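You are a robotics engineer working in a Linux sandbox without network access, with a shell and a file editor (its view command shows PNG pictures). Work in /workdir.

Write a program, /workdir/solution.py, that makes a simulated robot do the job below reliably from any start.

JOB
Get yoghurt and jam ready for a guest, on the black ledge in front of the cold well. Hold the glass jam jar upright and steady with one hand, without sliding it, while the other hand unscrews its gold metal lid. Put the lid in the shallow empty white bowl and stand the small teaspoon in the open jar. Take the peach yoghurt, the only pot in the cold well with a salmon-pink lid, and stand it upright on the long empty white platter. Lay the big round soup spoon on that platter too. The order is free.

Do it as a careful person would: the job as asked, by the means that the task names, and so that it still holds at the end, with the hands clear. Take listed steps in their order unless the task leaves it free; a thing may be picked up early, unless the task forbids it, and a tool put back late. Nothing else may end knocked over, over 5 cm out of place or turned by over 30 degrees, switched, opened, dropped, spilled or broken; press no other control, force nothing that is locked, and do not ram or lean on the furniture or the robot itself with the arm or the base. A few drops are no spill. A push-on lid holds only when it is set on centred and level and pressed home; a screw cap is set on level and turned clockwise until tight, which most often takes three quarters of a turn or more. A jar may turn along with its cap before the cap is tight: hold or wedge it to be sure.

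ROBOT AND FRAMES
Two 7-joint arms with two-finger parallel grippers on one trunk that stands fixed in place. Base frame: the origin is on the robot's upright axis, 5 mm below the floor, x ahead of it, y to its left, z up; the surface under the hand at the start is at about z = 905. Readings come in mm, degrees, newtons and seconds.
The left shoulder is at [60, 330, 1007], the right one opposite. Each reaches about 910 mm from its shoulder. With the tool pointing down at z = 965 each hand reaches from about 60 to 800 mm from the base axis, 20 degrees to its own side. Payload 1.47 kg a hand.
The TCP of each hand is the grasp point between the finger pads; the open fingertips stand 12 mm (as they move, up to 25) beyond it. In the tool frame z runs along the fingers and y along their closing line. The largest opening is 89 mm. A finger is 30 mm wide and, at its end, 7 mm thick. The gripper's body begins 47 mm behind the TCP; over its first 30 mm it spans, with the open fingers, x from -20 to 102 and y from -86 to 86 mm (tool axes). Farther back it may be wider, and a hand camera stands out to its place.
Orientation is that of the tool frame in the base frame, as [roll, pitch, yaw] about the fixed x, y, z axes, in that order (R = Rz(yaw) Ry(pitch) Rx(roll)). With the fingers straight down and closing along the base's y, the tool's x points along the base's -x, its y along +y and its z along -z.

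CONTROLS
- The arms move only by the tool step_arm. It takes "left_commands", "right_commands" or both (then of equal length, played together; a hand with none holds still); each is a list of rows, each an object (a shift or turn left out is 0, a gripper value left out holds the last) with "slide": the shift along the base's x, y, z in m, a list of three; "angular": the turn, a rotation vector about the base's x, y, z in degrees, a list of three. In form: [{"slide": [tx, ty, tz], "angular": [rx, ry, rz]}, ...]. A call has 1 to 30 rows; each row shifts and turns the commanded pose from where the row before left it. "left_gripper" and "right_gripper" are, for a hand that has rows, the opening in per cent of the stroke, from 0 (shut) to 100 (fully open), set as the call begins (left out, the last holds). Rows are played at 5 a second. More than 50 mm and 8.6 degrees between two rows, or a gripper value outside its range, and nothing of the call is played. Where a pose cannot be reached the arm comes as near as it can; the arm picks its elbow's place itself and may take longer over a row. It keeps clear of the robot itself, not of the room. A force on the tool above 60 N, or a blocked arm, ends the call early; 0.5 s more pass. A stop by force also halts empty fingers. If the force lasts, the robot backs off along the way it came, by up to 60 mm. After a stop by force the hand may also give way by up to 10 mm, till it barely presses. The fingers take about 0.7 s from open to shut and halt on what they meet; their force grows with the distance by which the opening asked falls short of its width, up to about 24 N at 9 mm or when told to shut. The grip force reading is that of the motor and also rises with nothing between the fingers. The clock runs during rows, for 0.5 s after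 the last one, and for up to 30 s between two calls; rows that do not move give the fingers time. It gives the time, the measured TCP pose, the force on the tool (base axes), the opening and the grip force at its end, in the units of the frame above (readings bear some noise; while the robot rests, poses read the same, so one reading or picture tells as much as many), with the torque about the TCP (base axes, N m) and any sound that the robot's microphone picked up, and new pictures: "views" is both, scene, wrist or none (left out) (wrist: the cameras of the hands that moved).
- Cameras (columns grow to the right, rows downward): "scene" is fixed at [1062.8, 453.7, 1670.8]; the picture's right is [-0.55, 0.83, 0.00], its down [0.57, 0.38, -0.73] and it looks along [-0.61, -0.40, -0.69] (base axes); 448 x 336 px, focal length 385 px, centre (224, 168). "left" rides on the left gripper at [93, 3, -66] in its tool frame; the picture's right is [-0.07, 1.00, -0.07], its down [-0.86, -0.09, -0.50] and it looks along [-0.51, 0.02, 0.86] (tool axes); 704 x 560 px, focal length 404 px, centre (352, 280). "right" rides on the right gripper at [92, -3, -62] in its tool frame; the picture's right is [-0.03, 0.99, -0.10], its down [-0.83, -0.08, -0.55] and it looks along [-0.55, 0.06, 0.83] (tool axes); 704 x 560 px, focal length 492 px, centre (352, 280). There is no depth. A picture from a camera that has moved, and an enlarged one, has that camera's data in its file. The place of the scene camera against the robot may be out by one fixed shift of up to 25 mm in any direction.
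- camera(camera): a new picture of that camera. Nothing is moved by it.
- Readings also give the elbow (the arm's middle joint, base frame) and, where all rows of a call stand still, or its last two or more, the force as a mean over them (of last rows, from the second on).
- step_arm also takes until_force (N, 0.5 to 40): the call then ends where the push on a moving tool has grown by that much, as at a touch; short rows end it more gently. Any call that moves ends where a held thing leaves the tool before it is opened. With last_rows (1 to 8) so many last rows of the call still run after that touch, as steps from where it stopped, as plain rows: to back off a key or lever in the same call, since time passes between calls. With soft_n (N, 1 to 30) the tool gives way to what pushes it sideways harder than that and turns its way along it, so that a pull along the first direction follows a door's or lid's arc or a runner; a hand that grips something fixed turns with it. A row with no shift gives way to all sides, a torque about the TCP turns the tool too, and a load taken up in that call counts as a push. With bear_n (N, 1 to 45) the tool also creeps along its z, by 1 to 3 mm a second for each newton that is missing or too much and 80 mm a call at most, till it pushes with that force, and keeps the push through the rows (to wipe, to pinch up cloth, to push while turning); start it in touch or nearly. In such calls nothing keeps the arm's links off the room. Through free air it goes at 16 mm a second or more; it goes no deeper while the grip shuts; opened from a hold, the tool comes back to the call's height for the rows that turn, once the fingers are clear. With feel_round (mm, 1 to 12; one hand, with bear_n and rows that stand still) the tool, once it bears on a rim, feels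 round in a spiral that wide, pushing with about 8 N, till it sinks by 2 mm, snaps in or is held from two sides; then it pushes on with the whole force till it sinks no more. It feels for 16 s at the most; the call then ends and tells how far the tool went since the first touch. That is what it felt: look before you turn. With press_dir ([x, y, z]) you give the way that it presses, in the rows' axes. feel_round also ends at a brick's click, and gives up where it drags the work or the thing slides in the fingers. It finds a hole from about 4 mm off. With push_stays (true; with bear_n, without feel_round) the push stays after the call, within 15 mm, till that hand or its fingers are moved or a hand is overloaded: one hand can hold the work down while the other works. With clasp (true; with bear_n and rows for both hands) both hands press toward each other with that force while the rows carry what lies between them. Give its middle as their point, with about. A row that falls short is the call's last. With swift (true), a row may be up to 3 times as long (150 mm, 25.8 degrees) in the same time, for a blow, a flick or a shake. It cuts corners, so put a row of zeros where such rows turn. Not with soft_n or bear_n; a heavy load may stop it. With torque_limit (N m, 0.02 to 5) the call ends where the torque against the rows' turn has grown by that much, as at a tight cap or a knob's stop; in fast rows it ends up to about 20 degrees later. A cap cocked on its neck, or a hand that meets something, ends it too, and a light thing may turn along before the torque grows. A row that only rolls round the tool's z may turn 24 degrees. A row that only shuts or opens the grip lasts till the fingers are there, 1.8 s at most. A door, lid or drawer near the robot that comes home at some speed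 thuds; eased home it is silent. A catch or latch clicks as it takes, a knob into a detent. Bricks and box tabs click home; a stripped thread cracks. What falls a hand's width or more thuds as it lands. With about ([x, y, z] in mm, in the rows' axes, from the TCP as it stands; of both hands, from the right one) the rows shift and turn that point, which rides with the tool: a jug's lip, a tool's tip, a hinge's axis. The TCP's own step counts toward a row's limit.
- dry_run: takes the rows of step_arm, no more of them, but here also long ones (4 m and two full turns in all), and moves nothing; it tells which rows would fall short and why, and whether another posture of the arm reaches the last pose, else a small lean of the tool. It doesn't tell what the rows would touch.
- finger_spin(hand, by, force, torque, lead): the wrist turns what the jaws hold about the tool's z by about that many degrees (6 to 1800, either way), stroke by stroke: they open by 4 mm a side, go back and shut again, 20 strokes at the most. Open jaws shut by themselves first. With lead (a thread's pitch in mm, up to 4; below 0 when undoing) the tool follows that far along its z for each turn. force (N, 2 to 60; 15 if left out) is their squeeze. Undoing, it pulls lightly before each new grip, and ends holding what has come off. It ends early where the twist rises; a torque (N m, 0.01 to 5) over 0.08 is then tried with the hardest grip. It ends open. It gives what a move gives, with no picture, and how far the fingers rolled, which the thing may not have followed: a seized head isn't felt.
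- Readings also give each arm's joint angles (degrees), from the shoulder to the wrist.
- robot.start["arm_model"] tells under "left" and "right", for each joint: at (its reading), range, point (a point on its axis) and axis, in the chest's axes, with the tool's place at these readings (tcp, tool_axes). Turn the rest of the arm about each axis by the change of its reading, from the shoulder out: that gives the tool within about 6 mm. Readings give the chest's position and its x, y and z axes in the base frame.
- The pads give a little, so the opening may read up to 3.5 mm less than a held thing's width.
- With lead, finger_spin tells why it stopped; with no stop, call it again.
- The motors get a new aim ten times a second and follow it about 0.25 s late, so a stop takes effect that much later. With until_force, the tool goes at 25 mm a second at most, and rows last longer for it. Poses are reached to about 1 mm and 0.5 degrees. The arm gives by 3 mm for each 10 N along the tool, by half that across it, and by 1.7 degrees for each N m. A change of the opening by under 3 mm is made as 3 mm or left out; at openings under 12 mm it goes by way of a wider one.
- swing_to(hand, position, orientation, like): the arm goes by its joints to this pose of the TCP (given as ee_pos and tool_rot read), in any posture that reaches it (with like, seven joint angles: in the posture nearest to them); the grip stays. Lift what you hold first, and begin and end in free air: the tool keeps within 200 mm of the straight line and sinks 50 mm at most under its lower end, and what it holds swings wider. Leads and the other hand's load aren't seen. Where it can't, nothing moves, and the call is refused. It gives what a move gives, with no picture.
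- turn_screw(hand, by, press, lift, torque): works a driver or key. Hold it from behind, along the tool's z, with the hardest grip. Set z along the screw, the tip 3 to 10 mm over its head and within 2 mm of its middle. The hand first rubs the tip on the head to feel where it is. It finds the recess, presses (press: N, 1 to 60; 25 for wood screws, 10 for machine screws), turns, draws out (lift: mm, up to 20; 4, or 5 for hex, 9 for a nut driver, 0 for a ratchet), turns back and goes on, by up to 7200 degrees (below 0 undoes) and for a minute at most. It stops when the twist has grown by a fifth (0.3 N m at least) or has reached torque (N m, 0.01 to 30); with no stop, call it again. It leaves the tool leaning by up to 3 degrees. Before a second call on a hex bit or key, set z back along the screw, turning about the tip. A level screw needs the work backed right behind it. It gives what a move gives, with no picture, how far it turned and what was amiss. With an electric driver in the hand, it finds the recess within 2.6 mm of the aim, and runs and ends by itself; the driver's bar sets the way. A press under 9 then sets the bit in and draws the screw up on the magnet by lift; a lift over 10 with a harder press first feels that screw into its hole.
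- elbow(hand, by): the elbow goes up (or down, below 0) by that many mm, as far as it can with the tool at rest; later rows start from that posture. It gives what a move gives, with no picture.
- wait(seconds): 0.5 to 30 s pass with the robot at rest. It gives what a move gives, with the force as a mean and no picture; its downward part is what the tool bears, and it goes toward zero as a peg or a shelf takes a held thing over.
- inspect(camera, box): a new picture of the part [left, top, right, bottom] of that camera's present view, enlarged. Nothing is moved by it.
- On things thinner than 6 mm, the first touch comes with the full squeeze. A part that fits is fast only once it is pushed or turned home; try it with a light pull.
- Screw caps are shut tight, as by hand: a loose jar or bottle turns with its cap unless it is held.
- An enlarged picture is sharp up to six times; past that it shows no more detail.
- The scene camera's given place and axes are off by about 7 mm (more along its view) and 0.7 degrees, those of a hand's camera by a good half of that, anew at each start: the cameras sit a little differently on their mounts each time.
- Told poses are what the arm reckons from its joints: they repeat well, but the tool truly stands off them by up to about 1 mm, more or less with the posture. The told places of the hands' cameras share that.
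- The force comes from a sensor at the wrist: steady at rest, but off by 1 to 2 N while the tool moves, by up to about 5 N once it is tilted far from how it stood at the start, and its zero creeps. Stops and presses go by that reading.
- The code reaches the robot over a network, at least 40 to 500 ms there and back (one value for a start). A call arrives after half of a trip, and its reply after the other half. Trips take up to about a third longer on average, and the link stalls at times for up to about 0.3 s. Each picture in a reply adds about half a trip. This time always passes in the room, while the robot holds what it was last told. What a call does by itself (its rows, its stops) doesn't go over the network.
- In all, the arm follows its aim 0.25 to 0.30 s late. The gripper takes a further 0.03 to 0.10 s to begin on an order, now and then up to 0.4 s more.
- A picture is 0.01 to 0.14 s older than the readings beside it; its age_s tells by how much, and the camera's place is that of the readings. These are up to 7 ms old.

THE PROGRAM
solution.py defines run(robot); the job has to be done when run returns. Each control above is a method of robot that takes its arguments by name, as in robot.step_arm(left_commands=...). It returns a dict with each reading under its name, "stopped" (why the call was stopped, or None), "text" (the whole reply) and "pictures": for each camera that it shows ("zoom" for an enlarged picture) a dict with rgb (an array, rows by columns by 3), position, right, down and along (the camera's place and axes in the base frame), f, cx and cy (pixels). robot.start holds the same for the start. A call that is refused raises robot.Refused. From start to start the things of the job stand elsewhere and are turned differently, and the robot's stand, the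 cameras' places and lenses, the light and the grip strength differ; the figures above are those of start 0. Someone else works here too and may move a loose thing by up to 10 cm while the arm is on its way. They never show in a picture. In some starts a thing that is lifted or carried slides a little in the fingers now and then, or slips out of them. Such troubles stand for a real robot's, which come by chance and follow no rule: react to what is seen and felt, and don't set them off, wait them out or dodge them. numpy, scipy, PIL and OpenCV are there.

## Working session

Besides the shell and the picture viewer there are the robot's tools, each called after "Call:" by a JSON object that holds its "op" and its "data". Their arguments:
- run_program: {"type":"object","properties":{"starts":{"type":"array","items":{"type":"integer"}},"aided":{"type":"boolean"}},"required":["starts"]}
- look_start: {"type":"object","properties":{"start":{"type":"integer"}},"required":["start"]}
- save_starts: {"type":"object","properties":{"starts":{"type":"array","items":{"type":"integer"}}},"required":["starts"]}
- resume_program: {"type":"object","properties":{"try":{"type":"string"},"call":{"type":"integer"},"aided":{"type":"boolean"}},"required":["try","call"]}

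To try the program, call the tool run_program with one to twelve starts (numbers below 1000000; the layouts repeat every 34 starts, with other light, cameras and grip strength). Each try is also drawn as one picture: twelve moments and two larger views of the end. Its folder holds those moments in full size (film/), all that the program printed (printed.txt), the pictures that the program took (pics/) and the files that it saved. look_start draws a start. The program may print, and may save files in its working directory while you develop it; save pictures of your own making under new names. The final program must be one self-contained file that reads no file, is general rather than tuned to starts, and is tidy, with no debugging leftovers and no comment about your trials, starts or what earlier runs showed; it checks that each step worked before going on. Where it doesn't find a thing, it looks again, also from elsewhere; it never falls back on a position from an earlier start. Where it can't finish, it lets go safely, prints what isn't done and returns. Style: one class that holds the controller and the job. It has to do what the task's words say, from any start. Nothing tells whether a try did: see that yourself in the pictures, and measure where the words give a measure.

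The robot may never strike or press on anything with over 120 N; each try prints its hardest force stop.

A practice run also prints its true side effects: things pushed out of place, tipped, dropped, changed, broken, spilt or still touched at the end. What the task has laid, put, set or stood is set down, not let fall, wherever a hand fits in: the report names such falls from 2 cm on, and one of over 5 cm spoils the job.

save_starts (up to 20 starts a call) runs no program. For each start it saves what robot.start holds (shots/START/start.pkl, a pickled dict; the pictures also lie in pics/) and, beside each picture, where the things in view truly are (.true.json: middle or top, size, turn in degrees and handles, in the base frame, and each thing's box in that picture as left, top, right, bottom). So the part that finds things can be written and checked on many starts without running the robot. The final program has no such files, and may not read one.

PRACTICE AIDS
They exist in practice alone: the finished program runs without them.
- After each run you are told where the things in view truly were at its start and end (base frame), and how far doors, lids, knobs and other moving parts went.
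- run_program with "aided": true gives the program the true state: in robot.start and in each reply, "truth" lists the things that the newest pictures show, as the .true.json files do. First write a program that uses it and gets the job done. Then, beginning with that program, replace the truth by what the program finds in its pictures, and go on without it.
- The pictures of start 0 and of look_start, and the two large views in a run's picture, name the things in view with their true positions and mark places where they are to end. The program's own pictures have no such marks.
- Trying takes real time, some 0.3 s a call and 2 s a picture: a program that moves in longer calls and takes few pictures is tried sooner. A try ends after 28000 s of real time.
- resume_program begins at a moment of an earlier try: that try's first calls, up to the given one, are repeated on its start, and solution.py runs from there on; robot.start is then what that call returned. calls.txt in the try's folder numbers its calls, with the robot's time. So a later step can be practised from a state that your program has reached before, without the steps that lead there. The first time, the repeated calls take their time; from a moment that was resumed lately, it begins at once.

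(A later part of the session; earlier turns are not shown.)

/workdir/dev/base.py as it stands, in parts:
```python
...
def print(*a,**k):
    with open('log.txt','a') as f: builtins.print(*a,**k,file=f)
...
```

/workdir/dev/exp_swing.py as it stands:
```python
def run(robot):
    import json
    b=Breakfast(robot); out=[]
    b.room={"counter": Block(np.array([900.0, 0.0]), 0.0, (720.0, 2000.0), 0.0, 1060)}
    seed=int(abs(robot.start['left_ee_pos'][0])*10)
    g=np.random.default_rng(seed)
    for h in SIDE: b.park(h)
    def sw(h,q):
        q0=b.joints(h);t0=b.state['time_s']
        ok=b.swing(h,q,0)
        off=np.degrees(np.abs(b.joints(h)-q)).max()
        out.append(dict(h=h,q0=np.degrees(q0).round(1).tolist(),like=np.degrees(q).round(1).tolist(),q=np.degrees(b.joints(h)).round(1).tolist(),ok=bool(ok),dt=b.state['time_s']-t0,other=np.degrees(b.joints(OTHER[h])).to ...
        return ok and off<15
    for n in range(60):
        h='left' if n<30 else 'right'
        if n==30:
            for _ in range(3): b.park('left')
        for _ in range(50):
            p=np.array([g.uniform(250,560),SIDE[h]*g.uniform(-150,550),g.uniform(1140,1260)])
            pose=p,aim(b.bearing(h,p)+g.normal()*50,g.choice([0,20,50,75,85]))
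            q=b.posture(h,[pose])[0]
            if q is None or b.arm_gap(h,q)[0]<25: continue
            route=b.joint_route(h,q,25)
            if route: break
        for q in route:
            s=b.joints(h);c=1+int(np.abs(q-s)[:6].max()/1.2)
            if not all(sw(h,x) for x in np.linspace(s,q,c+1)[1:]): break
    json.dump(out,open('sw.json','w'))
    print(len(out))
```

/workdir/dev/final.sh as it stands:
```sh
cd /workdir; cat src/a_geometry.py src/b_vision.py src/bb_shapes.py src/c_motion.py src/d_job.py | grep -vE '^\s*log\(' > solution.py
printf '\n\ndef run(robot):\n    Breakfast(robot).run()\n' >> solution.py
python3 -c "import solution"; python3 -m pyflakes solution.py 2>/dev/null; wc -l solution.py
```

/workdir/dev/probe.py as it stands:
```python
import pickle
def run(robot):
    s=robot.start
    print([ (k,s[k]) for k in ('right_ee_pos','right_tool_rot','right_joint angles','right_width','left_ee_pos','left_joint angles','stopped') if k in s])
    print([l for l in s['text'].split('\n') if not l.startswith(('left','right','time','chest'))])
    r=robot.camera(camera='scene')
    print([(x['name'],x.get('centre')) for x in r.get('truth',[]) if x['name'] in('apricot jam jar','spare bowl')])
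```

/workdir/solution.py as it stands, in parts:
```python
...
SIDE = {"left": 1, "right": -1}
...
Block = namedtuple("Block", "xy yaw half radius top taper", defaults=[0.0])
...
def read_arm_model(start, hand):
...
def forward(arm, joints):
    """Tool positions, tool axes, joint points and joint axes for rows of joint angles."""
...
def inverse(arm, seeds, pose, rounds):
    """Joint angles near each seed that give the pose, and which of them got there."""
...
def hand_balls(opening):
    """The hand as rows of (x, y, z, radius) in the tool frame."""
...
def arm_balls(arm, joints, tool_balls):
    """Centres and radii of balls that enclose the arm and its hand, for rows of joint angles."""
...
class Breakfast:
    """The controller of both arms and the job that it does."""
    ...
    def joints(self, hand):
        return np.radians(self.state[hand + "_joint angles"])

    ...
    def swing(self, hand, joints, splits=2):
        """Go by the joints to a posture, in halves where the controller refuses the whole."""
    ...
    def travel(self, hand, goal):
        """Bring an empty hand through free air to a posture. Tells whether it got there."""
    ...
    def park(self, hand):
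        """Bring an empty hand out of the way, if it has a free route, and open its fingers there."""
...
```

```bash
cd /workdir && sh dev/final.sh && cat > dev/sw.py <<'EOF'
import sys,json,glob,pickle
sys.path.insert(0,'/workdir')
from solution import *
s=pickle.load(open('shots/1/start.pkl','rb'));arms={h:read_arm_model(s,h) for h in SIDE}
R=[r for f in glob.glob(sys.argv[1]+'*/sw.json') for r in json.load(open(f))]
def feats(r):
    a=arms[r['h']];leg=np.radians(np.linspace(r['q0'],r['like'],21))
    tcp,tool,pts,ax=forward(a,leg)
    d=tcp[-1]-tcp[0];t=np.clip((tcp-tcp[0])@d/(d@d+1e-9),0,1);bow=np.linalg.norm(tcp-tcp[0]-np.outer(t,d),axis=1).max()
    sink=min(tcp[0,2],tcp[-1,2])-tcp[:,2].min()
    J=np.concatenate([np.cross(ax,tcp[:,None]-pts)/300,ax],2)
    sv=np.linalg.svd(J,compute_uv=False)[:,-1]
    return bow,sink,sv[-1]
print(len(R))
F=np.array([feats(r) for r in R]);off=np.array([np.abs(np.subtract(r['q'],r['like'])).max() for r in R])
print('good: bow',np.percentile(F[off<15,0],[50,90,99,100]).round(),'sink',np.percentile(F[off<15,1],[50,90,99,100]).round(),'sv',np.percentile(F[off<15,2],[0,1,5,10,50]).round(3))
for r,f,o in zip(R,F,off):
    if o>10 or not r['ok']: print(r['h'][0],*[np.round(r[k]).astype(int).tolist() for k in('q0','like','q')],r['ok'],round(o),f.round(2))
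EOF
python3 dev/sw.py runs/036
```

```text
1492 solution.py
485
good: bow [ 21.  51.  79. 151.] sink [ 0.  7. 35. 64.] sv [0.016 0.054 0.142 0.185 0.397]
l [10, -57, 0, 141, -31, 71, 30] [37, -80, 0, 158, -77, 103, 81] [-6, -48, 20, 145, 118, -67, -87] True 194 [18.01  2.2   0.4 ]
r [27, -5, 4, 88, -10, 100, 24] [70, -2, 1, 82, -19, 108, 108] [59, -2, 11, 82, -19, 108, 108] True 10 [18.11  0.    0.33]
r [66, -26, -20, 130, 32, 6, -20] [105, -24, -21, 146, 50, -45, -47] [155, -45, -53, 140, 54, -70, -75] True 50 [26.32  0.    0.21]
r [-4, -56, -12, 135, -50, 39, 65] [-5, -53, -27, 135, -88, -16, 77] [-18, -48, -22, 135, -85, -26, 79] True 13 [3.683e+01 0.000e+00 3.000e-02]
r [53, -3, 1, 78, 2, 84, -5] [16, 1, 0, 83, 0, 96, 27] [31, 1, -16, 83, 0, 96, 26] True 16 [31.8   0.    0.32]
l [8, -45, 3, 135, -38, 57, 58] [14, -70, 1, 138, -36, 57, 52] [54, -41, -2, 113, 118, -81, -100] True 154 [7.58 0.   0.46]
r [-19, -23, -8, 96, -3, 107, 45] [17, -79, -3, 151, -32, 67, 38] [-65, -58, 12, 129, -141, -66, 144] True 133 [10.79  0.    0.49]
r [-18, -2, -8, 85, 0, 97, 27] [33, 2, -6, 96, -39, 100, 71] [9, 2, 19, 96, -40, 100, 72] True 25 [19.61  0.94  0.39]
r [14, -1, 20, 89, -15, 95, -14] [37, 0, 2, 90, 20, 95, -102] [17, 0, 22, 90, 20, 95, -102] True 20 [11.84  8.11  0.35]
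r [54, -10, 13, 89, -24, 130, 24] [79, -19, 20, 90, -74, 125, 89] [54, -10, 13, 89, -24, 130, 24] False 65 [16.93  0.    0.37]
l [22, -26, 2, 114, 50, 53, -48] [2, -43, 5, 136, 100, 29, -96] [-7, -25, -8, 130, -79, -49, 71] True 179 [24.15  0.    0.26]
l [-8, -29, -18, 109, 39, 106, -100] [-18, -57, -33, 144, 58, 97, -92] [-45, -46, -20, 142, 67, 116, -101] True 27 [5.88 0.   0.45]
l [10, 6, -4, 89, -48, 123, 60] [-1, 4, 12, 105, -100, 114, 113] [10, 6, -4, 89, -48, 123, 60] False 53 [29.91  0.    0.44]
l [-16, -17, 1, 125, 11, 19, -7] [-17, -22, 12, 145, 26, -31, -18] [56, -28, -42, 138, 53, -49, -61] True 73 [17.4   0.    0.16]
l [18, -9, -2, 98, 15, 78, -50] [-13, 3, -1, 82, -16, 83, 55] [-1, 3, -14, 82, -15, 83, 54] True 13 [33.75  2.54  0.3 ]
r [11, -53, -12, 143, 11, 55, -15] [-6, -75, -19, 155, 58, 51, -75] [-45, -66, -7, 153, 79, 84, -87] True 40 [4.18 0.   0.43]
r [48, -34, 0, 120, -50, 66, 63] [33, -68, 1, 138, -24, 66, 30] [-35, -48, 15, 110, -149, -70, 158] True 136 [13.42  0.    0.48]
r [-18, -18, -11, 94, -3, 103, 18] [16, -42, -6, 124, 62, 45, -55] [-9, -15, -4, 96, -107, -67, 117] True 172 [65.9   0.    0.39]
r [40, 4, 7, 89, -36, 100, 72] [68, 2, 0, 103, -71, 101, 109] [51, 2, 16, 103, -72, 102, 109] True 17 [2.37 0.   0.43]
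r [40, -50, 5, 149, -81, 89, 99] [46, -67, 14, 139, -63, 95, 84] [77, -61, 7, 137, -74, 120, 92] True 31 [7.67 0.   0.49]
l [71, -33, -6, 145, 28, -27, -20] [63, -41, -24, 145, -29, -8, 21] [62, -41, -21, 146, -13, -9, 7] True 17 [15.23  0.    0.24]
l [-19, -39, -8, 121, -11, 78, 19] [18, -59, 6, 145, -67, 68, 79] [23, -27, 13, 126, 109, -75, -84] True 176 [12.34  0.5   0.46]
r [-15, -39, -18, 115, -14, 93, 12] [-17, -45, -17, 131, -55, 38, 47] [-54, -43, 6, 134, -14, 24, 19] True 41 [41.54  0.    0.37]
r [4, -67, 20, 150, 48, 49, -22] [2, -74, 26, 154, 107, 28, -78] [18, -67, 21, 152, 108, 13, -87] True 16 [22.21  0.    0.24]
r [18, -67, 21, 152, 108, 13, -87] [40, -84, 31, 164, 100, -18, -88] [-56, 62, 174, 163, 72, -94, -95] True 145 [11.92  6.15  0.09]
r [21, -20, 37, 118, 3, 15, -20] [58, -51, -26, 108, -31, 58, 27] [31, -43, -18, 110, -4, 52, 8] True 27 [78.52  0.    0.39]
r [14, -7, -1, 87, 0, 100, 39] [53, -64, 7, 131, -45, 104, 73] [16, -40, 19, 113, 148, -82, -117] True 193 [37.34  0.    0.52]
r [54, -6, 18, 102, -50, 108, 63] [68, -22, 19, 126, -99, 126, 119] [41, -29, 38, 126, -90, 113, 120] True 28 [22.99  0.    0.46]
r [51, -2, -10, 97, -49, 94, 80] [59, 42, -34, 55, -60, 131, 96] [43, 38, -1, 54, -78, 141, 100] True 33 [45.48  0.    0.21]
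```

```bash
cd /workdir && cat > dev/sw2.py <<'EOF'
import sys,json,glob,pickle
sys.path.insert(0,'/workdir')
from solution import *
s=pickle.load(open('shots/1/start.pkl','rb'));arms={h:read_arm_model(s,h) for h in SIDE}
R=[r for f in glob.glob(sys.argv[1]+'*/sw.json') for r in json.load(open(f))]
rows=[]
for r in R:
    a=arms[r['h']];q=np.radians([r['q0'],r['like'],r['q']])
    tcp,tool,pts,ax=forward(a,q)
    c,rad=arm_balls(a,q,hand_balls(89))
    dev=np.linalg.norm(c[1]-c[2],axis=1).max()
    w=pts[1,5]-pts[1,1];e=pts[1,3]
    nl=len(rad)-len(hand_balls(89))
    g=cdist(c[1,nl:],c[1,:nl])-rad[nl:,None]-rad[:nl]
    rows.append((dev,np.hypot(*w[:2]),w[2],e[0],e[1]*SIDE[r['h']],e[2],tcp[1,0],tcp[1,1]*SIDE[r['h']],tcp[1,2],g[:,:6].min(),g[:,8:13].min(),np.linalg.norm(tcp[1,:2]-pts[1,1,:2]),*r['like']))
A=np.array(rows)
np.set_printoptions(linewidth=200,suppress=True)
print('dev wr wz ex ey ez tx ty tz gsh gfore tr')
print(np.percentile(A[:,0],[10,50,75,90,95]))
print(A[A[:,0]>45].round().astype(int))
G=A[A[:,0]<=45]
print(np.percentile(G,[0,2,10,50,90,98,100],axis=0).round().astype(int))
print(G[np.argsort(G[:,1])[:16]].round().astype(int))
EOF
python3 dev/sw2.py runs/036
```

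```text
dev wr wz ex ey ez tx ty tz gsh gfore tr
[ 1.15410595  2.93226674  5.29780503 11.1929791  25.51862056]
[[ 248   39  250 -163  498 1109  267  486 1205  167   60  259   37  -80    0  158  -77  103   81]
 [ 168  267  167   98  397 1294  303  -97 1204  296   47  492  105  -24  -21  146   50  -45  -47]
 [  58  189  311 -149  336 1219  393  466 1389  317   95  360   -5  -53  -27  135  -88  -16   77]
 [ 232   31  350 -191  391 1156  338  352 1309  276   97  279   14  -70    1  138  -36   57   52]
 [ 355   30  284 -205  413 1114  318  374 1179  182   93  262   17  -79   -3  151  -32   67   38]
 [ 307  270  470   33  372 1300  222   95 1413  266   36  285   79  -19   20   90  -74  125   89]
 [ 190  188  308 -101  331 1257  489  212 1306  332  100  445    2  -43    5  136  100   29  -96]
 [ 121  195  258 -160  288 1203  282  345 1241  201   89  222  -18  -57  -33  144   58   97  -92]
 [ 208  419  253  129  320 1296  506  505 1309  309   48  479   -1    4   12  105 -100  114  113]
 [ 146  270  163    6  303 1298  559  453 1221  326   67  514  -17  -22   12  145   26  -31  -18]
 [ 197  101  247 -211  320 1131  346  336 1252  217  104  286   -6  -75  -19  155   58   51  -75]
 [ 276   42  349 -153  465 1165  321  250 1248  244   94  273   33  -68    1  138  -24   66   30]
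 [ 191  173  377  -90  377 1260  440  167 1366  378  104  414   16  -42   -6  124   62   45  -55]
 [ 143   95  332 -121  502 1169  277  318 1295  234   69  218   46  -67   14  139  -63   95   84]
 [ 191  117  297 -154  394 1204  383  375 1254  256   90  326   18  -59    6  145  -67   68   79]
 [ 130  188  335 -108  295 1250  359  652 1286  356  102  440  -17  -45  -17  131  -55   38   47]
 [  88  129  241 -210  317 1133  339  105 1274  217  100  359    2  -74   26  154  107   28  -78]
 [ 402  117  185 -177  493 1083  256  164 1270  160   71  257   40  -84   31  164  100  -18  -88]
 [ 103  178  443  -27  510 1228  453  299 1393  395   97  394   58  -51  -26  108  -31   58   27]
 [ 190   66  377  -88  518 1184  263  308 1242  216   63  204   53  -64    7  131  -45  104   73]
 [  68  295  277   20  385 1297  273  123 1372  255   34  297   68  -22   19  126  -99  126  119]
 [  55  570  253  203  150 1196  513  200 1231  248   30  471   59   42  -34   55  -60  131   96]]
[[   0   54  130 -192  107 1142  168 -304 1107  147   -9  203  -62  -73  -52   38 -144  -91 -140]
 [   1  114  187 -150  236 1198  254 -143 1129  175   44  245  -20  -58  -31   69 -123  -39 -117]
 [   1  161  232 -105  291 1239  280  -69 1147  231   64  295  -13  -48  -18   87  -78    1  -99]
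 [   3  260  335   -5  339 1287  426  177 1207  322   90  433   22  -27   -1  118   -1   72    9]
 [   9  410  431  112  430 1304  529  443 1309  395  103  555   59    4   10  144   72  106  101]
 [  17  477  470  175  480 1305  586  524 1422  426  104  654   83   24   30  152   94  126  115]
 [  32  575  589  215  539 1305  752  626 1510  441  104  706  160   52  166  160  139  142  133]]
[[   4   54  361 -170  251 1180  261  383 1161  172   85  208  -19  -65   -1  135    4   90  -14]
 [   5   66  266 -191  242 1142  328  228 1142  158  100  287  -18  -73    6  154   48   72  -61]
 [   1   69  417 -145  386 1215  272  258 1218  223   82  224   15  -56    0  122    4   94  -11]
 [   4   83  361 -167  323 1200  263  383 1152  155   78  209   -1  -60    3  134  -14   95   54]
 [  18   93  243 -107  514 1171  330  130 1172  163   83  336   48  -67    1  156  139   -7 -138]
 [   8  104  431  -73  461 1239  254  172 1228  245   79  251   45  -49    2  117   -8   94   29]
 [  14  106  589   93  444 1280  327  136 1495  364   72  330   98  -33  -18   68  -38   95   29]
 [   2  106  321 -164  283 1197  370  462 1227  267  101  337  -14  -60   -8  141   -2   49   -7]
 [   7  111  444 -100  424 1240  390  302 1325  343   93  332   28  -48  -10  114  -15   71   31]
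 [   4  113  303 -181  288 1177  343  458 1201  238  101  311  -13  -65  -16  144   10   56  -32]
 [   5  114  501   27  480 1262  168   20 1423  381   96  328   74  -41  -10   99   20   73  -27]
 [   5  116  378 -128  437 1211  414  398 1310  330   96  361   26  -56  -13  128  -46   58   30]
 [  14  117  456   70  496 1254  256   69 1359  345   77  327   93  -44   -2  110  -53   87   54]
 [   6  118  315 -152  373 1212  360  387 1156  220   90  305   11  -57   -1  141  -32   72   31]
 [   5  119  386 -135  327 1232  300  379 1176  196   79  245    0  -51    3  126  -14   93   55]
 [   7  124  345 -157  331 1211  386  522 1326  335  102  378   -3  -57  -12  135  -52   40   66]]
```

```bash
cd /workdir && cp dev/probe.py solution.py
```

```text
(no output)
```

Call:
{"op": "resume_program", "data": {"try": "031_start174", "call": 223, "aided": true}}

```text
start 174: the program ran to its end; ended at 475 s after 1 calls; force stops 1, the hardest at 76 N; side effects: none; picture: runs/037_start174/film.png
truly, at the start (base frame, mm): apricot jam jar middle [505.0, -102.0, 948.0], turned 75.0 degrees; lid middle [505.0, -102.0, 996.0], turned 75.0 degrees; spare bowl top [513.0, -306.0, 902.0], turned 112.0 degrees; teaspoon middle [496.0, -478.0, 903.0], turned -29.0 degrees; peach yoghurt pot middle [735.0, -309.0, 799.0], turned -19.0 degrees; spare platter middle [494.0, 162.0, 907.0], turned -91.0 degrees; soup spoon middle [344.0, 35.0, 906.0], turned -97.0 degrees; spare bowl middle [513.0, -306.0, 921.0], turned 112.0 degrees; fridge thermostat middle [288.0, -206.0, 786.0], turned to -25.0 degrees (shut -75.0, open 75.0); fridge switch middle [297.0, -121.0, 789.0], turned to 10.0 degrees (shut -10.0, open 10.0)
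truly, at the end (base frame, mm): apricot jam jar middle [533.0, -65.0, 948.0], turned 96.0 degrees; lid middle [516.0, -315.0, 909.0], turned 28.0 degrees; spare bowl top [522.0, -316.0, 902.0], turned 105.0 degrees; teaspoon middle [533.0, -63.0, 963.0], turned -122.0 degrees; jam top [533.0, -65.0, 900.0], turned 96.0 degrees; peach yoghurt pot middle [491.0, 71.0, 933.0], turned -4.0 degrees; spare platter middle [494.0, 162.0, 907.0], turned -91.0 degrees; soup spoon middle [480.0, 198.0, 910.0], turned -92.0 degrees; spare bowl middle [522.0, -316.0, 921.0], turned 105.0 degrees; foil lid middle [491.0, 68.0, 967.0], its own corners [[463.0, 47.0, 967.0], [515.0, 43.0, 967.0], [519.0, 94.0, 967.0], [467.0, 98.0, 967.0]], 100% lying open; foil lid middle [627.0, -67.0, 824.0], its own corners [[599.0, -71.0, 826.0], [636.0, -96.0, 833.0], [656.0, -64.0, 822.0], [619.0, -41.0, 816.0]], 100% lying open; foil lid middle [657.0, -65.0, 825.0], its own corners [[646.0, -80.0, 847.0], [670.0, -42.0, 841.0], [668.0, -50.0, 802.0], [644.0, -86.0, 810.0]], 21% lying open; cream cheese portion middle [664.0, -70.0, 825.0], turned 56.0 degrees; foil lid middle [648.0, -26.0, 828.0], its own corners [[623.0, -26.0, 813.0], [638.0, -43.0, 852.0], [672.0, -25.0, 843.0], [656.0, -9.0, 806.0]], 64% lying open; foil lid middle [677.0, -88.0, 818.0], its own corners [[656.0, -73.0, 805.0], [659.0, -110.0, 832.0], [698.0, -103.0, 830.0], [693.0, -68.0, 805.0]], 98% lying open; cream cheese portion middle [650.0, -32.0, 824.0], turned -44.0 degrees
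truly, parts that move: fridge thermostat turns from -75 (shut) to 75 (open) degrees: -25 at the start, -25 to -25 on the way, -25 at the end; fridge switch turns from -10 (shut) to 10 (open) degrees: 10 at the start, 10 to 10 on the way, 10 at the end
[('right_ee_pos', [557.7, -149.1, 1163.8]), ('right_tool_rot', [-135.3, -53.0, 2.4]), ('right_joint angles', [53.9, -24.6, -36.5, 128.6, 54.2, 27.8, -52.1]), ('right_width', 48.5), ('left_ee_pos', [270.4, 559.7, 1177.3]), ('left_joint angles', [-46.6, -36.4, -0.7, 116.9, -0.1, 89.4, -2.3]), ('stopped', None)]
['stops so far: 1, the hardest at 76 N']
[('apricot jam jar', [533.0, -65.0, 948.0]), ('spare bowl', None), ('spare bowl', [522.0, -316.0, 921.0])]
```

```bash
cd /workdir && sh dev/final.sh
```

```text
1492 solution.py
```

```bash
cd /workdir && cat > dev/sw3.py <<'EOF'
import sys,json,glob,pickle
sys.path.insert(0,'/workdir')
from solution import *
s=pickle.load(open('shots/1/start.pkl','rb'));arms={h:read_arm_model(s,h) for h in SIDE}
R=[r for f in glob.glob(sys.argv[1]+'*/sw.json') for r in json.load(open(f))]
np.set_printoptions(linewidth=200,suppress=True)
D=np.array([np.subtract(r['q'],r['like']) for r in R]);ok=np.abs(D).max(1)<10
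print(np.percentile(np.abs(D[ok]),[50,90],axis=0).round(1))
rows=[]
for r in R:
    a=arms[r['h']];q=np.radians([r['q0'],r['like'],r['q']])
    tcp,tool,pts,ax=forward(a,q)
    c,rad=arm_balls(a,q,hand_balls(89))
    dev=np.linalg.norm(c[1]-c[2],axis=1).max()
    # posture that plain IK from the present posture gives
    j,there=inverse(a,q[0],(tcp[1],tool[1]),30)
    rows.append((dev,np.degrees(np.abs(j[0]-q[1]).max()),np.degrees(np.abs(j[0]-q[2]).max()),r['dt'],np.degrees(np.abs(q[2]-q[0]).max()),np.degrees(np.abs(q[1]-q[0]).max()),*Rotation.from_matrix(tool[1]).as_euler('xyz',degrees=True)))
A=np.array(rows);print(A[A[:,0]>45].round().astype(int))
G=A[A[:,0]<=45];print(np.percentile(G,[0,10,50,90,98],axis=0).round().astype(int))
L=np.array([r['like'] for r in R])
for lo,hi in ((-90,-65),(-65,-55),(-55,-40),(-40,-25),(-25,0),(0,60)):
    m=(L[:,1]>=lo)&(L[:,1]<hi);print(lo,hi,m.sum(),(A[m,0]>45).sum())
EOF
python3 dev/sw3.py runs/036
```

```text
[[1.  0.1 0.7 0.1 0.4 0.2 0.3]
 [3.3 0.4 2.6 0.4 1.5 1.  1.3]]
[[ 248   50  171    4  148   51  180  -75   63]
 [ 168   43   93    3   89   51  180  -85   53]
 [  58   20   22    2   65   54  -38  -77 -150]
 [ 232    0  154    5  158   25  152  -62   50]
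 [ 355   18  126    5  173   56  180  -50  -21]
 [ 307   32   61    0    0   65 -155  -70  -49]
 [ 190   37  171    4  130   50   87  -89   59]
 [ 121    4   23    2   37   35 -180  -85  -61]
 [ 208   14   53    0    0   53   29  -72 -111]
 [ 146   17   90    2   71   50  180  -85   20]
 [ 197   41   69    2   72   60  180  -85   36]
 [ 276   21  146    4  136   35 -180  -50    4]
 [ 191   17  164    4  170   73 -133  -74    4]
 [ 143    0   31    2   37   19 -148  -72  -69]
 [ 191   46  134    4  154   60  180  -75   44]
 [ 130   14   28    2   69   55  177  -66  -54]
 [  88   60   44    2   65   59  -29  -87 -110]
 [ 402    0  145    4  153   31   48  -70  160]
 [ 103   49   22    2   55   63 -151  -56  -12]
 [ 190   38  174    4  182   56  180  -50  -31]
 [  68   20    7    2   57   56  -48  -56 -166]
 [  55   20   12    2   47   44  179  -85  -99]]
[[   0    0    0    1    9    9 -180  -88 -180]
 [   1    1    1    2   31   30 -180  -82  -76]
 [   3   20   19    2   54   55  114  -50    3]
 [   9   56   54    3   81   81  180   -2   82]
 [  17   92   89    4  128  128  180    1  144]]
-90 -65 11 8
-65 -55 21 3
-55 -40 77 5
-40 -25 161 0
-25 0 152 4
0 60 63 2
```

```bash
cd /workdir && cat > dev/exp_swing2.py <<'EOF'


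def run(robot):
    b=Breakfast(robot)
    b.room={"counter": Block(np.array([900.0, 0.0]), 0.0, (720.0, 2000.0), 0.0, 1040)}
    for h in SIDE: b.park(h)
    f=open('log.txt','w')
    def sw(h,q):
        q=np.radians(q);ok=b.swing(h,q,0)
        d=np.degrees(b.joints(h)-q)
        print(h[0],np.degrees(q).round().astype(int).tolist(),ok,d.round(1).tolist(),file=f,flush=True)
        return np.abs(d).max()<15
    def goto(h,q):
        for _ in range(4):
            b.travel(h,np.radians(q))
            if np.abs(np.degrees(b.joints(h))-q).max()<10: return True
        print('no goto',file=f)
    cases=[('left',[8,-45,3,135,-38,57,58],[14,-70,1,138,-36,57,52]),('left',[22,-26,2,114,50,53,-48],[2,-43,5,136,100,29,-96]),
           ('left',[-19,-39,-8,121,-11,78,19],[18,-59,6,145,-67,68,79]),('left',[-16,-17,1,125,11,19,-7],[-17,-22,12,145,26,-31,-18]),
           ('right',[-18,-18,-11,94,-3,103,18],[16,-42,-6,124,62,45,-55])]
    for h,a,c in cases:
        print('CASE',file=f)
        if h=='right': b.park('left')
        if goto(h,a): sw(h,c)
        print(' small',file=f)
        if goto(h,a):
            for q in np.linspace(a,c,7)[1:]:
                if not sw(h,q): break
EOF
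sh dev/final.sh; cat dev/exp_swing2.py >> solution.py; grep -l '"like": \[14' runs/036*/sw.json; python3 - <<'EOF'
import json,glob,numpy as np
for f in sorted(glob.glob('/workdir/runs/036*/sw.json')):
    R=json.load(open(f))
    print(f,[(r['h'][0],round(r['like'][1])) for r in R if np.abs(np.subtract(r['q'],r['like'])).max()>35],[(r['h'][0],round(r['like'][1])) for r in R if np.abs(np.subtract(r['q'],r['like'])).max()<35 and r['like'][1]<-52])
EOF
```

```text
1492 solution.py
runs/036_start1/sw.json
runs/036_start3/sw.json
runs/036_start5/sw.json
/workdir/runs/036_start1/sw.json [('l', -43), ('l', 4), ('l', -22), ('r', -75), ('r', -68), ('r', -42)] [('l', -57), ('l', -58), ('l', -54), ('l', -56), ('r', -65), ('r', -52), ('r', -67)]
/workdir/runs/036_start3/sw.json [('l', -80), ('r', -24)] [('l', -57), ('l', -56), ('r', -60), ('r', -57), ('r', -53), ('r', -57), ('r', -67), ('r', -57)]
/workdir/runs/036_start5/sw.json [('l', -59), ('r', -45), ('r', -84), ('r', -64)] [('l', -60), ('l', -65), ('r', -53), ('r', -60), ('r', -67), ('r', -74), ('r', -54)]
/workdir/runs/036_start6/sw.json [('l', -70), ('r', -79), ('r', -19)] [('l', -56), ('r', -60), ('r', -56), ('r', -56), ('r', -57), ('r', -58), ('r', -73)]
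```

Call:
{"op": "run_program", "data": {"starts": [3], "aided": true}}

```text
start 3: the program ran to its end; ended at 69 s after 16 calls; force stops 0; side effects: none; picture: runs/038_start3/film.png
truly, at the start (base frame, mm): apricot jam jar middle [535.0, 39.0, 949.0], turned -165.0 degrees; lid middle [535.0, 39.0, 998.0], turned -77.0 degrees; spare bowl top [387.0, -362.0, 904.0], turned -29.0 degrees; teaspoon middle [420.0, 128.0, 905.0], turned -119.0 degrees; jam top [535.0, 39.0, 902.0], turned -165.0 degrees; peach yoghurt pot middle [754.0, -299.0, 801.0], turned -24.0 degrees; spare platter middle [555.0, 374.0, 908.0], turned -96.0 degrees; soup spoon middle [408.0, 343.0, 907.0], turned -95.0 degrees; spare bowl middle [387.0, -362.0, 923.0], turned -29.0 degrees; fridge switch middle [335.0, -72.0, 790.0], turned to 10.0 degrees (shut -10.0, open 10.0); fridge thermostat middle [319.0, -156.0, 788.0], turned to -25.0 degrees (shut -75.0, open 75.0); cold well thermostat middle [375.0, 361.0, 788.0], turned to -25.0 degrees (shut -75.0, open 75.0); cooling switch middle [391.0, 445.0, 790.0], turned to 10.0 degrees (shut -10.0, open 10.0); foil lid middle [668.0, -49.0, 825.0], its own corners [[640.0, -50.0, 827.0], [674.0, -78.0, 834.0], [697.0, -47.0, 823.0], [662.0, -21.0, 817.0]], 100% lying open
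truly, at the end (base frame, mm): apricot jam jar middle [535.0, 39.0, 949.0], turned -165.0 degrees; lid middle [535.0, 39.0, 998.0], turned -77.0 degrees; spare bowl top [387.0, -362.0, 904.0], turned -29.0 degrees; teaspoon middle [420.0, 128.0, 905.0], turned -119.0 degrees; jam top [535.0, 39.0, 902.0], turned -165.0 degrees; peach yoghurt pot middle [754.0, -299.0, 801.0], turned -24.0 degrees; spare platter middle [555.0, 374.0, 908.0], turned -96.0 degrees; soup spoon middle [408.0, 343.0, 907.0], turned -95.0 degrees
truly, parts that move: fridge switch turns from -10 (shut) to 10 (open) degrees: 10 at the start, 10 to 10 on the way, 10 at the end; fridge thermostat turns from -75 (shut) to 75 (open) degrees: -25 at the start, -25 to -25 on the way, -25 at the end; cold well thermostat turns from -75 (shut) to 75 (open) degrees: -25 at the start, -25 to -25 on the way, -25 at the end; cooling switch turns from -10 (shut) to 10 (open) degrees: 10 at the start, 10 to 10 on the way, 10 at the end; canopy light switch turns from -10 (shut) to 10 (open) degrees: 10 at the start, 10 to 10 on the way, 10 at the end
```

```bash
cd /workdir && sh dev/final.sh; cat runs/038*/log.txt
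```

```text
1492 solution.py
CASE
l [14, -70, 1, 138, -36, 57, 52] True [-87.4, 14.2, 9.3, -26.2, -92.7, -127.6, 105.0]
 small
no goto
CASE
no goto
 small
no goto
CASE
no goto
 small
no goto
CASE
no goto
 small
no goto
CASE
r [16, -42, -6, 124, 62, 45, -55] True [-27.8, 26.9, 4.2, -27.4, -168.1, -113.1, 171.2]
 small
r [-12, -22, -10, 99, 8, 93, 6] True [0.6, 0.0, -0.3, -0.1, -0.3, -0.0, 0.6]
r [-7, -26, -9, 104, 19, 84, -6] True [1.6, -0.2, -1.1, 0.1, -0.7, -0.2, 0.5]
r [-1, -30, -8, 109, 30, 74, -18] True [0.4, 0.0, -0.3, -0.1, -0.3, 0.0, 0.1]
r [5, -34, -8, 114, 40, 64, -31] True [1.3, -0.2, -0.6, 0.1, -1.1, -0.4, 0.9]
r [10, -38, -7, 119, 51, 55, -43] True [0.6, -0.2, -0.3, 0.1, -0.2, -0.4, 0.1]
r [16, -42, -6, 124, 62, 45, -55] True [1.0, -0.1, -0.7, 0.1, -0.6, -0.2, 0.1]
```

```bash
cd /workdir && sed -i 's|c=1+int(np.abs(q-s)\[:6\].max()/1.2)|c=1+int(np.abs((q-s)*[1,1,1,1,1,1,.5]).max()/0.35)|; s|for q in route:|for q in route or []:|; s|range(60):|range(90):|; s|n<30|n<45|; s|n==30|n==45|' dev/exp_swing.py && sh dev/final.sh; cat dev/exp_swing.py >> solution.py
```

```text
1492 solution.py
```

Call:
{"op": "run_program", "data": {"starts": [1,5,6], "aided": true}}

```text
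start 1: the program ran to its end; ended at 684 s after 476 calls; force stops 0; side effects: none; picture: runs/039_start1/film.png
truly, at the start (base frame, mm): apricot jam jar middle [368.0, 104.0, 946.0], turned -22.0 degrees; lid middle [368.0, 104.0, 995.0], turned 9.0 degrees; spare bowl top [441.0, -251.0, 901.0], turned -68.0 degrees; teaspoon middle [389.0, -67.0, 902.0], turned -146.0 degrees; jam top [368.0, 104.0, 899.0], turned -22.0 degrees; peach yoghurt pot middle [734.0, -216.0, 798.0], turned -14.0 degrees; spare platter middle [420.0, 366.0, 905.0], turned -86.0 degrees; soup spoon middle [293.0, 319.0, 904.0], turned -88.0 degrees; spare bowl middle [441.0, -251.0, 920.0], turned -68.0 degrees; fridge switch middle [281.0, -69.0, 787.0], turned to 10.0 degrees (shut -10.0, open 10.0); fridge thermostat middle [280.0, -155.0, 785.0], turned to -25.0 degrees (shut -75.0, open 75.0); foil lid middle [605.0, 14.0, 822.0], its own corners [[577.0, 8.0, 824.0], [616.0, -13.0, 831.0], [633.0, 21.0, 821.0], [594.0, 40.0, 814.0]], 100% lying open; cream cheese portion middle [605.0, 12.0, 814.0], turned -26.0 degrees; foil lid middle [621.0, 58.0, 826.0], its own corners [[597.0, 55.0, 811.0], [614.0, 40.0, 850.0], [646.0, 61.0, 841.0], [628.0, 75.0, 804.0]], 64% lying open; foil lid middle [634.0, 19.0, 823.0], its own corners [[625.0, 4.0, 845.0], [645.0, 43.0, 839.0], [644.0, 35.0, 801.0], [624.0, -3.0, 808.0]], 21% lying open; cream cheese portion middle [625.0, 52.0, 822.0], turned -39.0 degrees
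truly, at the end (base frame, mm): apricot jam jar middle [368.0, 104.0, 946.0], turned -22.0 degrees; lid middle [368.0, 104.0, 995.0], turned 9.0 degrees; spare bowl top [441.0, -251.0, 901.0], turned -68.0 degrees; teaspoon middle [389.0, -67.0, 902.0], turned -146.0 degrees; jam top [368.0, 104.0, 899.0], turned -22.0 degrees; peach yoghurt pot middle [734.0, -216.0, 798.0], turned -14.0 degrees; spare platter middle [420.0, 366.0, 905.0], turned -86.0 degrees; soup spoon middle [293.0, 319.0, 904.0], turned -88.0 degrees; spare bowl middle [441.0, -251.0, 920.0], turned -68.0 degrees; kitchen scale tare button middle [632.0, -472.0, 914.0], slid to -0.0 (shut 0.0, open 2.0); kitchen scale middle [730.0, -444.0, 904.0], turned -107.0 degrees; side plate middle [343.0, 858.0, 936.0], turned -91.0 degrees; canopy light switch middle [237.0, 524.0, 787.0], turned to 10.0 degrees (shut -10.0, open 10.0); side plate middle [343.0, 858.0, 929.0], turned -96.0 degrees; side plate middle [343.0, 858.0, 923.0], turned -84.0 degrees; side plate middle [343.0, 858.0, 917.0], turned -83.0 degrees
truly, parts that move: fridge switch turns from -10 (shut) to 10 (open) degrees: 10 at the start, 10 to 10 on the way, 10 at the end; fridge thermostat turns from -75 (shut) to 75 (open) degrees: -25 at the start, -25 to -25 on the way, -25 at the end; canopy light switch turns from -10 (shut) to 10 (open) degrees: 10 at the start, 10 to 10 on the way, 10 at the end; cooling switch turns from -10 (shut) to 10 (open) degrees: 10 at the start, 10 to 10 on the way, 10 at the end; cold well thermostat turns from -75 (shut) to 75 (open) degrees: -25 at the start, -25 to -25 on the way, -25 at the end; kitchen scale tare button slides from 0 (shut) to 2 (open) mm: -0 at the start, -0 to -0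 on the way, -0 at the end
472

start 5: the program ran to its end; ended at 746 s after 493 calls; force stops 0; side effects: none; picture: runs/039_start5/film.png
truly, at the start (base frame, mm): apricot jam jar middle [354.0, -208.0, 948.0], turned 30.0 degrees; lid middle [354.0, -208.0, 997.0], turned 94.0 degrees; spare bowl top [366.0, -578.0, 902.0], turned -102.0 degrees; teaspoon middle [288.0, -386.0, 903.0], turned -18.0 degrees; peach yoghurt pot middle [677.0, -382.0, 799.0], turned -25.0 degrees; spare platter middle [460.0, 61.0, 907.0], turned -97.0 degrees; soup spoon middle [335.0, 33.0, 906.0], turned -104.0 degrees; spare bowl middle [366.0, -578.0, 921.0], turned -102.0 degrees; foil lid middle [620.0, -91.0, 828.0], its own corners [[596.0, -89.0, 813.0], [609.0, -107.0, 852.0], [644.0, -92.0, 843.0], [630.0, -75.0, 806.0]], 64% lying open; foil lid middle [595.0, -130.0, 824.0], its own corners [[566.0, -131.0, 826.0], [601.0, -159.0, 833.0], [624.0, -129.0, 822.0], [590.0, -103.0, 816.0]], 100% lying open; foil lid middle [622.0, -61.0, 822.0], its own corners [[604.0, -39.0, 815.0], [605.0, -84.0, 812.0], [641.0, -82.0, 828.0], [639.0, -39.0, 831.0]], 100% lying open; cream cheese portion middle [622.0, -97.0, 824.0], turned -50.0 degrees; cream cheese portion middle [595.0, -132.0, 816.0], turned -38.0 degrees; fridge switch middle [262.0, -149.0, 789.0], turned to 10.0 degrees (shut -10.0, open 10.0); foil lid middle [625.0, -131.0, 824.0], its own corners [[612.0, -145.0, 846.0], [641.0, -110.0, 841.0], [638.0, -118.0, 802.0], [610.0, -151.0, 809.0]], 21% lying open; cream cheese portion middle [631.0, -136.0, 825.0], turned 50.0 degrees
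truly, at the end (base frame, mm): apricot jam jar middle [354.0, -208.0, 948.0], turned 30.0 degrees; lid middle [354.0, -208.0, 997.0], turned 94.0 degrees; spare bowl top [366.0, -578.0, 902.0], turned -102.0 degrees; teaspoon middle [288.0, -386.0, 903.0], turned -18.0 degrees; peach yoghurt pot middle [677.0, -382.0, 799.0], turned -25.0 degrees; spare platter middle [460.0, 61.0, 907.0], turned -97.0 degrees; soup spoon middle [335.0, 33.0, 906.0], turned -104.0 degrees; side plate middle [503.0, 748.0, 937.0], turned -102.0 degrees; side plate middle [503.0, 748.0, 931.0], turned -107.0 degrees; side plate middle [503.0, 748.0, 925.0], turned -95.0 degrees; side plate middle [504.0, 748.0, 919.0], turned -95.0 degrees; side plate middle [504.0, 748.0, 912.0], turned -101.0 degrees; side plate middle [503.0, 748.0, 906.0], turned -115.0 degrees; foil lid middle [595.0, -130.0, 824.0], its own corners [[566.0, -131.0, 826.0], [601.0, -159.0, 833.0], [624.0, -129.0, 822.0], [590.0, -103.0, 816.0]], 100% lying open; cream cheese portion middle [595.0, -132.0, 816.0], turned -38.0 degrees; foil lid middle [620.0, -91.0, 828.0], its own corners [[596.0, -89.0, 813.0], [609.0, -107.0, 852.0], [644.0, -92.0, 843.0], [630.0, -75.0, 806.0]], 64% lying open
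truly, parts that move: fridge switch turns from -10 (shut) to 10 (open) degrees: 10 at the start, 10 to 10 on the way, 10 at the end; kitchen scale tare button slides from 0 (shut) to 2 (open) mm: -0 at the start, -0 to -0 on the way, -0 at the end; cold well thermostat turns from -75 (shut) to 75 (open) degrees: -25 at the start, -25 to -25 on the way, -25 at the end; fridge thermostat turns from -75 (shut) to 75 (open) degrees: -25 at the start, -25 to -25 on the way, -25 at the end
489

start 6: the program ran to its end; ended at 715 s after 450 calls; force stops 0; side effects: none; picture: runs/039_start6/film.png
truly, at the start (base frame, mm): apricot jam jar middle [389.0, -120.0, 951.0], turned -4.0 degrees; lid middle [389.0, -120.0, 1000.0], turned 78.0 degrees; spare bowl top [512.0, -333.0, 905.0], turned 99.0 degrees; teaspoon middle [513.0, -144.0, 907.0], turned -16.0 degrees; jam top [389.0, -120.0, 903.0], turned -4.0 degrees; peach yoghurt pot middle [778.0, -188.0, 802.0], turned -16.0 degrees; spare platter middle [492.0, 245.0, 910.0], turned -88.0 degrees; soup spoon middle [355.0, 191.0, 909.0], turned -84.0 degrees; spare bowl middle [512.0, -333.0, 924.0], turned 99.0 degrees; fridge thermostat middle [327.0, -109.0, 790.0], turned to -25.0 degrees (shut -75.0, open 75.0); fridge switch middle [331.0, -23.0, 792.0], turned to 10.0 degrees (shut -10.0, open 10.0); kitchen scale tare button middle [621.0, -421.0, 919.0], slid to -0.0 (shut 0.0, open 2.0)
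truly, at the end (base frame, mm): apricot jam jar middle [389.0, -120.0, 951.0], turned -4.0 degrees; lid middle [389.0, -120.0, 1000.0], turned 78.0 degrees; spare bowl top [512.0, -333.0, 905.0], turned 99.0 degrees; teaspoon middle [513.0, -144.0, 907.0], turned -16.0 degrees; jam top [389.0, -120.0, 903.0], turned -4.0 degrees; peach yoghurt pot middle [778.0, -188.0, 802.0], turned -16.0 degrees; spare platter middle [492.0, 245.0, 910.0], turned -88.0 degrees; soup spoon middle [355.0, 191.0, 909.0], turned -84.0 degrees; kitchen scale tare button middle [621.0, -421.0, 919.0], slid to -0.0 (shut 0.0, open 2.0); spare bowl middle [512.0, -333.0, 924.0], turned 99.0 degrees; cereal bowl middle [684.0, -666.0, 932.0], turned -110.0 degrees; kitchen scale middle [722.0, -433.0, 908.0], turned -129.0 degrees; cold well thermostat middle [308.0, 411.0, 790.0], turned to -25.0 degrees (shut -75.0, open 75.0)
truly, parts that move: fridge thermostat turns from -75 (shut) to 75 (open) degrees: -25 at the start, -25 to -25 on the way, -25 at the end; fridge switch turns from -10 (shut) to 10 (open) degrees: 10 at the start, 10 to 10 on the way, 10 at the end; kitchen scale tare button slides from 0 (shut) to 2 (open) mm: -0 at the start, -0 to -0 on the way, -0 at the end; cold well thermostat turns from -75 (shut) to 75 (open) degrees: -25 at the start, -25 to -25 on the way, -25 at the end; glass cupboard drawer slides from 0 (shut) to 475 (open) mm: 0 at the start, 0 to 0 on the way, 0 at the end
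445
```

```bash
cd /workdir && sh dev/final.sh; python3 dev/sw.py runs/039 | awk '{print}' | cut -c1-170 | head -50;  python3 dev/sw2.py runs/039 | head -30
```

```text
1492 solution.py
1406
good: bow [ 3.  6. 10. 18.] sink [0. 0. 2. 6.] sv [0.022 0.055 0.133 0.199 0.4  ]
l [22, 8, -8, 64, 0, 108, -58] [-1, -2, -6, 71, -1, 110, -53] [11, -2, -17, 71, -2, 110, -53] True 12 [9.39 0.   0.27]
l [65, -36, -10, 145, 9, -19, -6] [63, -39, -16, 145, -9, -13, 7] [65, -39, -14, 145, 7, -13, -8] True 16 [1.37 0.   0.25]
l [65, -39, -14, 145, 7, -13, -8] [60, -41, -11, 145, -10, -8, 10] [60, -41, -7, 145, 9, -9, -6] True 19 [2.04 0.   0.26]
l [21, -45, 19, 144, 50, -17, -30] [20, -44, 16, 144, 33, -11, -15] [22, -43, 18, 142, 49, -12, -30] True 16 [2.   0.   0.23]
l [12, -56, -10, 157, -127, 0, 109] [12, -72, -22, 155, -142, -13, 108] [-23, -63, -14, 165, -92, -41, 59] True 51 [5.78 0.   0.28]
l [18, -52, -5, 133, -58, 79, 64] [22, -66, -6, 151, -78, 68, 78] [36, -35, -6, 136, 100, -76, -81] True 177 [3.99 0.   0.45]
r [4, -53, -54, 144, 43, 93, -102] [6, -54, -42, 144, 54, 75, -101] [-4, -47, -37, 143, 60, 83, -106] True 10 [2.61 0.   0.42]
r [-20, -68, -27, 157, -108, -20, 80] [-22, -74, -32, 160, -131, -34, 99] [-42, -65, -28, 164, -112, -50, 80] True 20 [3.21 0.   0.29]
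r [-9, -41, -1, 148, 3, 1, -10] [-7, -38, -4, 148, -18, -10, 9] [-5, -38, 0, 148, 3, -10, -9] True 21 [3.9  0.   0.23]
r [43, -45, 3, 116, -31, 103, 62] [52, -64, 7, 131, -45, 104, 73] [89, -61, 0, 128, -56, 127, 90] True 37 [2.71 0.   0.52]
l [-16, -43, -23, 126, 49, 102, -96] [-18, -57, -33, 144, 58, 97, -92] [-45, -46, -20, 142, 66, 116, -101] True 27 [1.45 0.   0.45]
l [13, 6, -9, 87, -41, 124, 53] [5, 5, 2, 93, -61, 120, 73] [15, 5, -9, 93, -60, 120, 73] True 11 [4.14 0.   0.41]
l [39, -28, -14, 145, -3, -13, -4] [31, -32, -13, 147, -22, -9, 15] [32, -32, -10, 148, -2, -9, -2] True 20 [1.18 0.   0.2 ]
l [4, -1, -8, 87, -6, 81, 20] [-13, 3, -1, 82, -16, 83, 55] [-1, 3, -13, 82, -15, 83, 54] True 12 [3.81 0.   0.3 ]
r [36, 4, 11, 90, -36, 100, 72] [54, 3, 3, 96, -53, 100, 91] [42, 3, 15, 96, -54, 100, 91] True 12 [0.53 0.   0.39]
r [42, 3, 15, 96, -54, 100, 91] [64, 2, 3, 103, -71, 101, 109] [48, 2, 20, 103, -72, 102, 109] True 17 [1.29 0.   0.43]
r [-17, -45, 15, 141, 121, 3, -114] [-20, -53, 14, 149, 145, -12, -132] [-18, -53, 16, 151, 136, -12, -122] True 10 [8.03 0.   0.25]
r [72, 3, -19, 95, -37, 69, 44] [55, 0, -11, 97, -18, 62, 22] [66, 0, -22, 98, -18, 62, 22] True 12 [3.19 0.   0.35]
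r [66, 0, -22, 98, -18, 62, 22] [44, -2, -10, 100, 1, 56, -1] [62, -2, -27, 100, 0, 56, 0] True 18 [3.01 0.59 0.36]
r [62, -2, -27, 100, 0, 56, 0] [52, -3, -13, 101, -4, 44, 5] [63, -4, -23, 101, -6, 44, 6] True 11 [2.06 0.   0.34]
r [8, -6, -15, 98, 16, 92, -30] [-8, -4, -13, 98, 33, 87, -60] [3, -4, -23, 98, 32, 87, -60] True 11 [2.48 0.   0.37]
r [3, -4, -23, 98, 32, 87, -60] [-18, -2, -16, 97, 50, 83, -91] [-2, -2, -31, 97, 49, 83, -91] True 15 [3.56 0.   0.36]
r [23, -21, -2, 134, 4, -18, 7] [25, -24, -1, 136, -16, -9, 27] [25, -24, 3, 137, 4, -10, 9] True 20 [3.97 0.   0.16]
r [25, -8, -1, 96, 13, 85, -21] [42, 1, 0, 80, -4, 80, 10] [32, 1, 10, 80, -4, 80, 11] True 10 [5.72 0.   0.29]
r [45, -5, -7, 103, -71, 64, 57] [31, -3, 0, 94, -53, 74, 32] [41, -3, -11, 95, -54, 74, 32] True 10 [4.02 0.   0.37]
r [41, -3, -11, 95, -54, 74, 32] [24, -1, 0, 87, -35, 84, 7] [38, -1, -14, 87, -35, 84, 7] True 14 [3.54 0.   0.33]
r [38, -1, -14, 87, -35, 84, 7] [17, 2, 0, 79, -18, 95, -18] [34, 2, -17, 79, -17, 95, -18] True 17 [3.43 0.   0.3 ]
l [23, -54, 5, 152, -77, 63, 82] [24, -70, 1, 158, -80, 60, 74] [37, -35, 7, 146, 95, -74, -80] True 175 [1.63 0.   0.42]
l [-9, -55, 0, 126, 5, 72, -1] [-13, -72, 0, 140, 7, 62, -9] [42, -48, -9, 114, 143, -72, -144] True 136 [1.81 0.   0.48]
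r [-8, 0, 3, 89, -16, 98, 45] [21, 1, -5, 94, -32, 99, 62] [3, 1, 14, 94, -32, 99, 62] True 19 [3.15 0.   0.38]
r [6, -1, 17, 91, -22, 100, 24] [22, -2, 8, 89, -12, 100, -14] [10, -2, 20, 89, -11, 100, -14] True 12 [2.28 0.   0.35]
r [42, -7, 7, 110, -52, 85, 75] [58, -1, -1, 109, -71, 83, 94] [44, -1, 12, 109, -70, 83, 94] True 14 [4.32 0.   0.43]
r [56, 3, -6, 104, -69, 85, 90] [61, 0, -26, 101, -49, 89, 66] [48, 0, -12, 101, -49, 88, 66] True 14 [4.74 0.   0.39]
r [53, -6, 11, 93, -25, 112, 48] [67, -3, 6, 88, -43, 114, 73] [55, -3, 17, 88, -42, 114, 73] True 12 [3.17 0.   0.37]
r [55, -3, 17, 88, -42, 114, 73] [74, 0, 8, 84, -61, 115, 98] [59, 0, 23, 84, -61, 115, 98] True 15 [3.49 0.   0.35]
r [46, -8, -5, 98, 4, 52, 8] [26, -2, 0, 88, 3, 70, 22] [37, -2, -10, 87, 2, 70, 22] True 11 [5.62 0.   0.32]
r [1, 4, -11, 81, 4, 95, 22] [-15, -1, 0, 81, -17, 89, 56] [-1, -1, -14, 81, -17, 89, 56] True 14 [6.18 0.   0.3 ]
dev wr wz ex ey ez tx ty tz gsh gfore tr
[ 1.15328696  2.64464737  5.31191247  9.11050229 13.42054792]
[[ 170  118  239 -193  403 1146  366  292 1197  156   93  309   12  -72  -22  155 -142  -13  108]
 [ 188   92  273 -167  429 1172  372  452 1231  238   89  336   22  -66   -6  151  -78   68   78]
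 [  55  228  227 -150  389 1209  363  359 1207  216  100  305    6  -54  -42  144   54   75 -101]
 [ 106  143  196 -199  255 1133  311  394 1170  116   81  260  -22  -74  -32  160 -131  -34   99]
 [ 163   66  376  -92  515 1183  263  309 1242  216   63  204   52  -64    7  131  -45  104   73]
 [ 121  195  258 -160  288 1203  282  345 1241  201   89  222  -18  -57  -33  144   58   97  -92]
 [ 201   81  239 -176  434 1155  377  372 1227  211   94  320   24  -70    1  158  -80   60   74]
 [ 275   26  338 -196  269 1146  320  369 1244  235   99  263  -13  -72    0  140    7   62   -9]]
[[   0   29  130 -214  122 1066  223 -171 1105   91  -10  189  -32  -88 -101   49 -150  -90 -143]
 [   1   90  200 -181  250 1167  256 -125 1123  179   48  242  -20  -68  -36   71 -103  -34 -115]
 [   1  147  244 -127  292 1224  312  -42 1145  232   69  307  -11  -53  -16   86  -69    2  -91]
 [   3  262  335   -5  342 1289  422  196 1203  318   91  425   20  -26    0  119    1   72   -4]
 [   9  395  420  104  421 1304  533  442 1293  393  103  544   55    1    8  144   71  105   85]
 [  18  462  461  167  489 1305  604  539 1355  419  104  634   76   16   22  154  108  123  113]
 [  45  558  500  220  596 1305  721  651 1482  443  104  688  110   35   44  166  151  147  136]]
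[[   3   29  279 -197  224 1114  318  374 1180  183  101  262  -22  -79   -1  152   20   61  -27]
 [   9   31  352 -190  391 1156  338  353 1310  276   97  279   14  -70    1  138  -36   58   52]
 [   2   41  274 -201  248 1124  333  418 1203  206  102  287  -18  -77   -2  153    3   49   -9]
 [   7   43  383 -141  480 1167  253  374 1255  220   64  198   38  -68    6  130  -45  103   66]
 [   3   44  347 -191  365 1163  320  250 1248  243   99  272    7  -68   -3  138   18   64  -26]
 [   1   53  361 -179  286 1179  261  383 1162  180   83  208  -10  -65    1  135   -4   90   13]
 [   2   54  270 -203  273 1135  351  433 1241  233  103  309  -13  -75   -3  154  -15   36    8]
 [   1   56  377 -182  425 1151  332  396 1337  302   97  280   20  -71   -9  132  -32   59   44]
 [   4   63  221  -60  596 1066  263  285 1277  170   75  208   68  -88   15  162  -80   87   59]
 [   3   66  264 -202  299 1145  372  413 1280  255  103  323   -8  -73   -4  154  -33   24   26]
 [  14   67  268 -181  216 1140  328  229 1142  152   99  287  -24  -74    8  153   52   76  -64]
 [  16   67  247  -81  563 1127  305  303 1268  192   72  247   60  -76    9  157  -81   90   73]
 [   2   68  386 -145  436 1195  374  397 1344  324   92  321   26  -61   -6  129  -56   64   69]
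```

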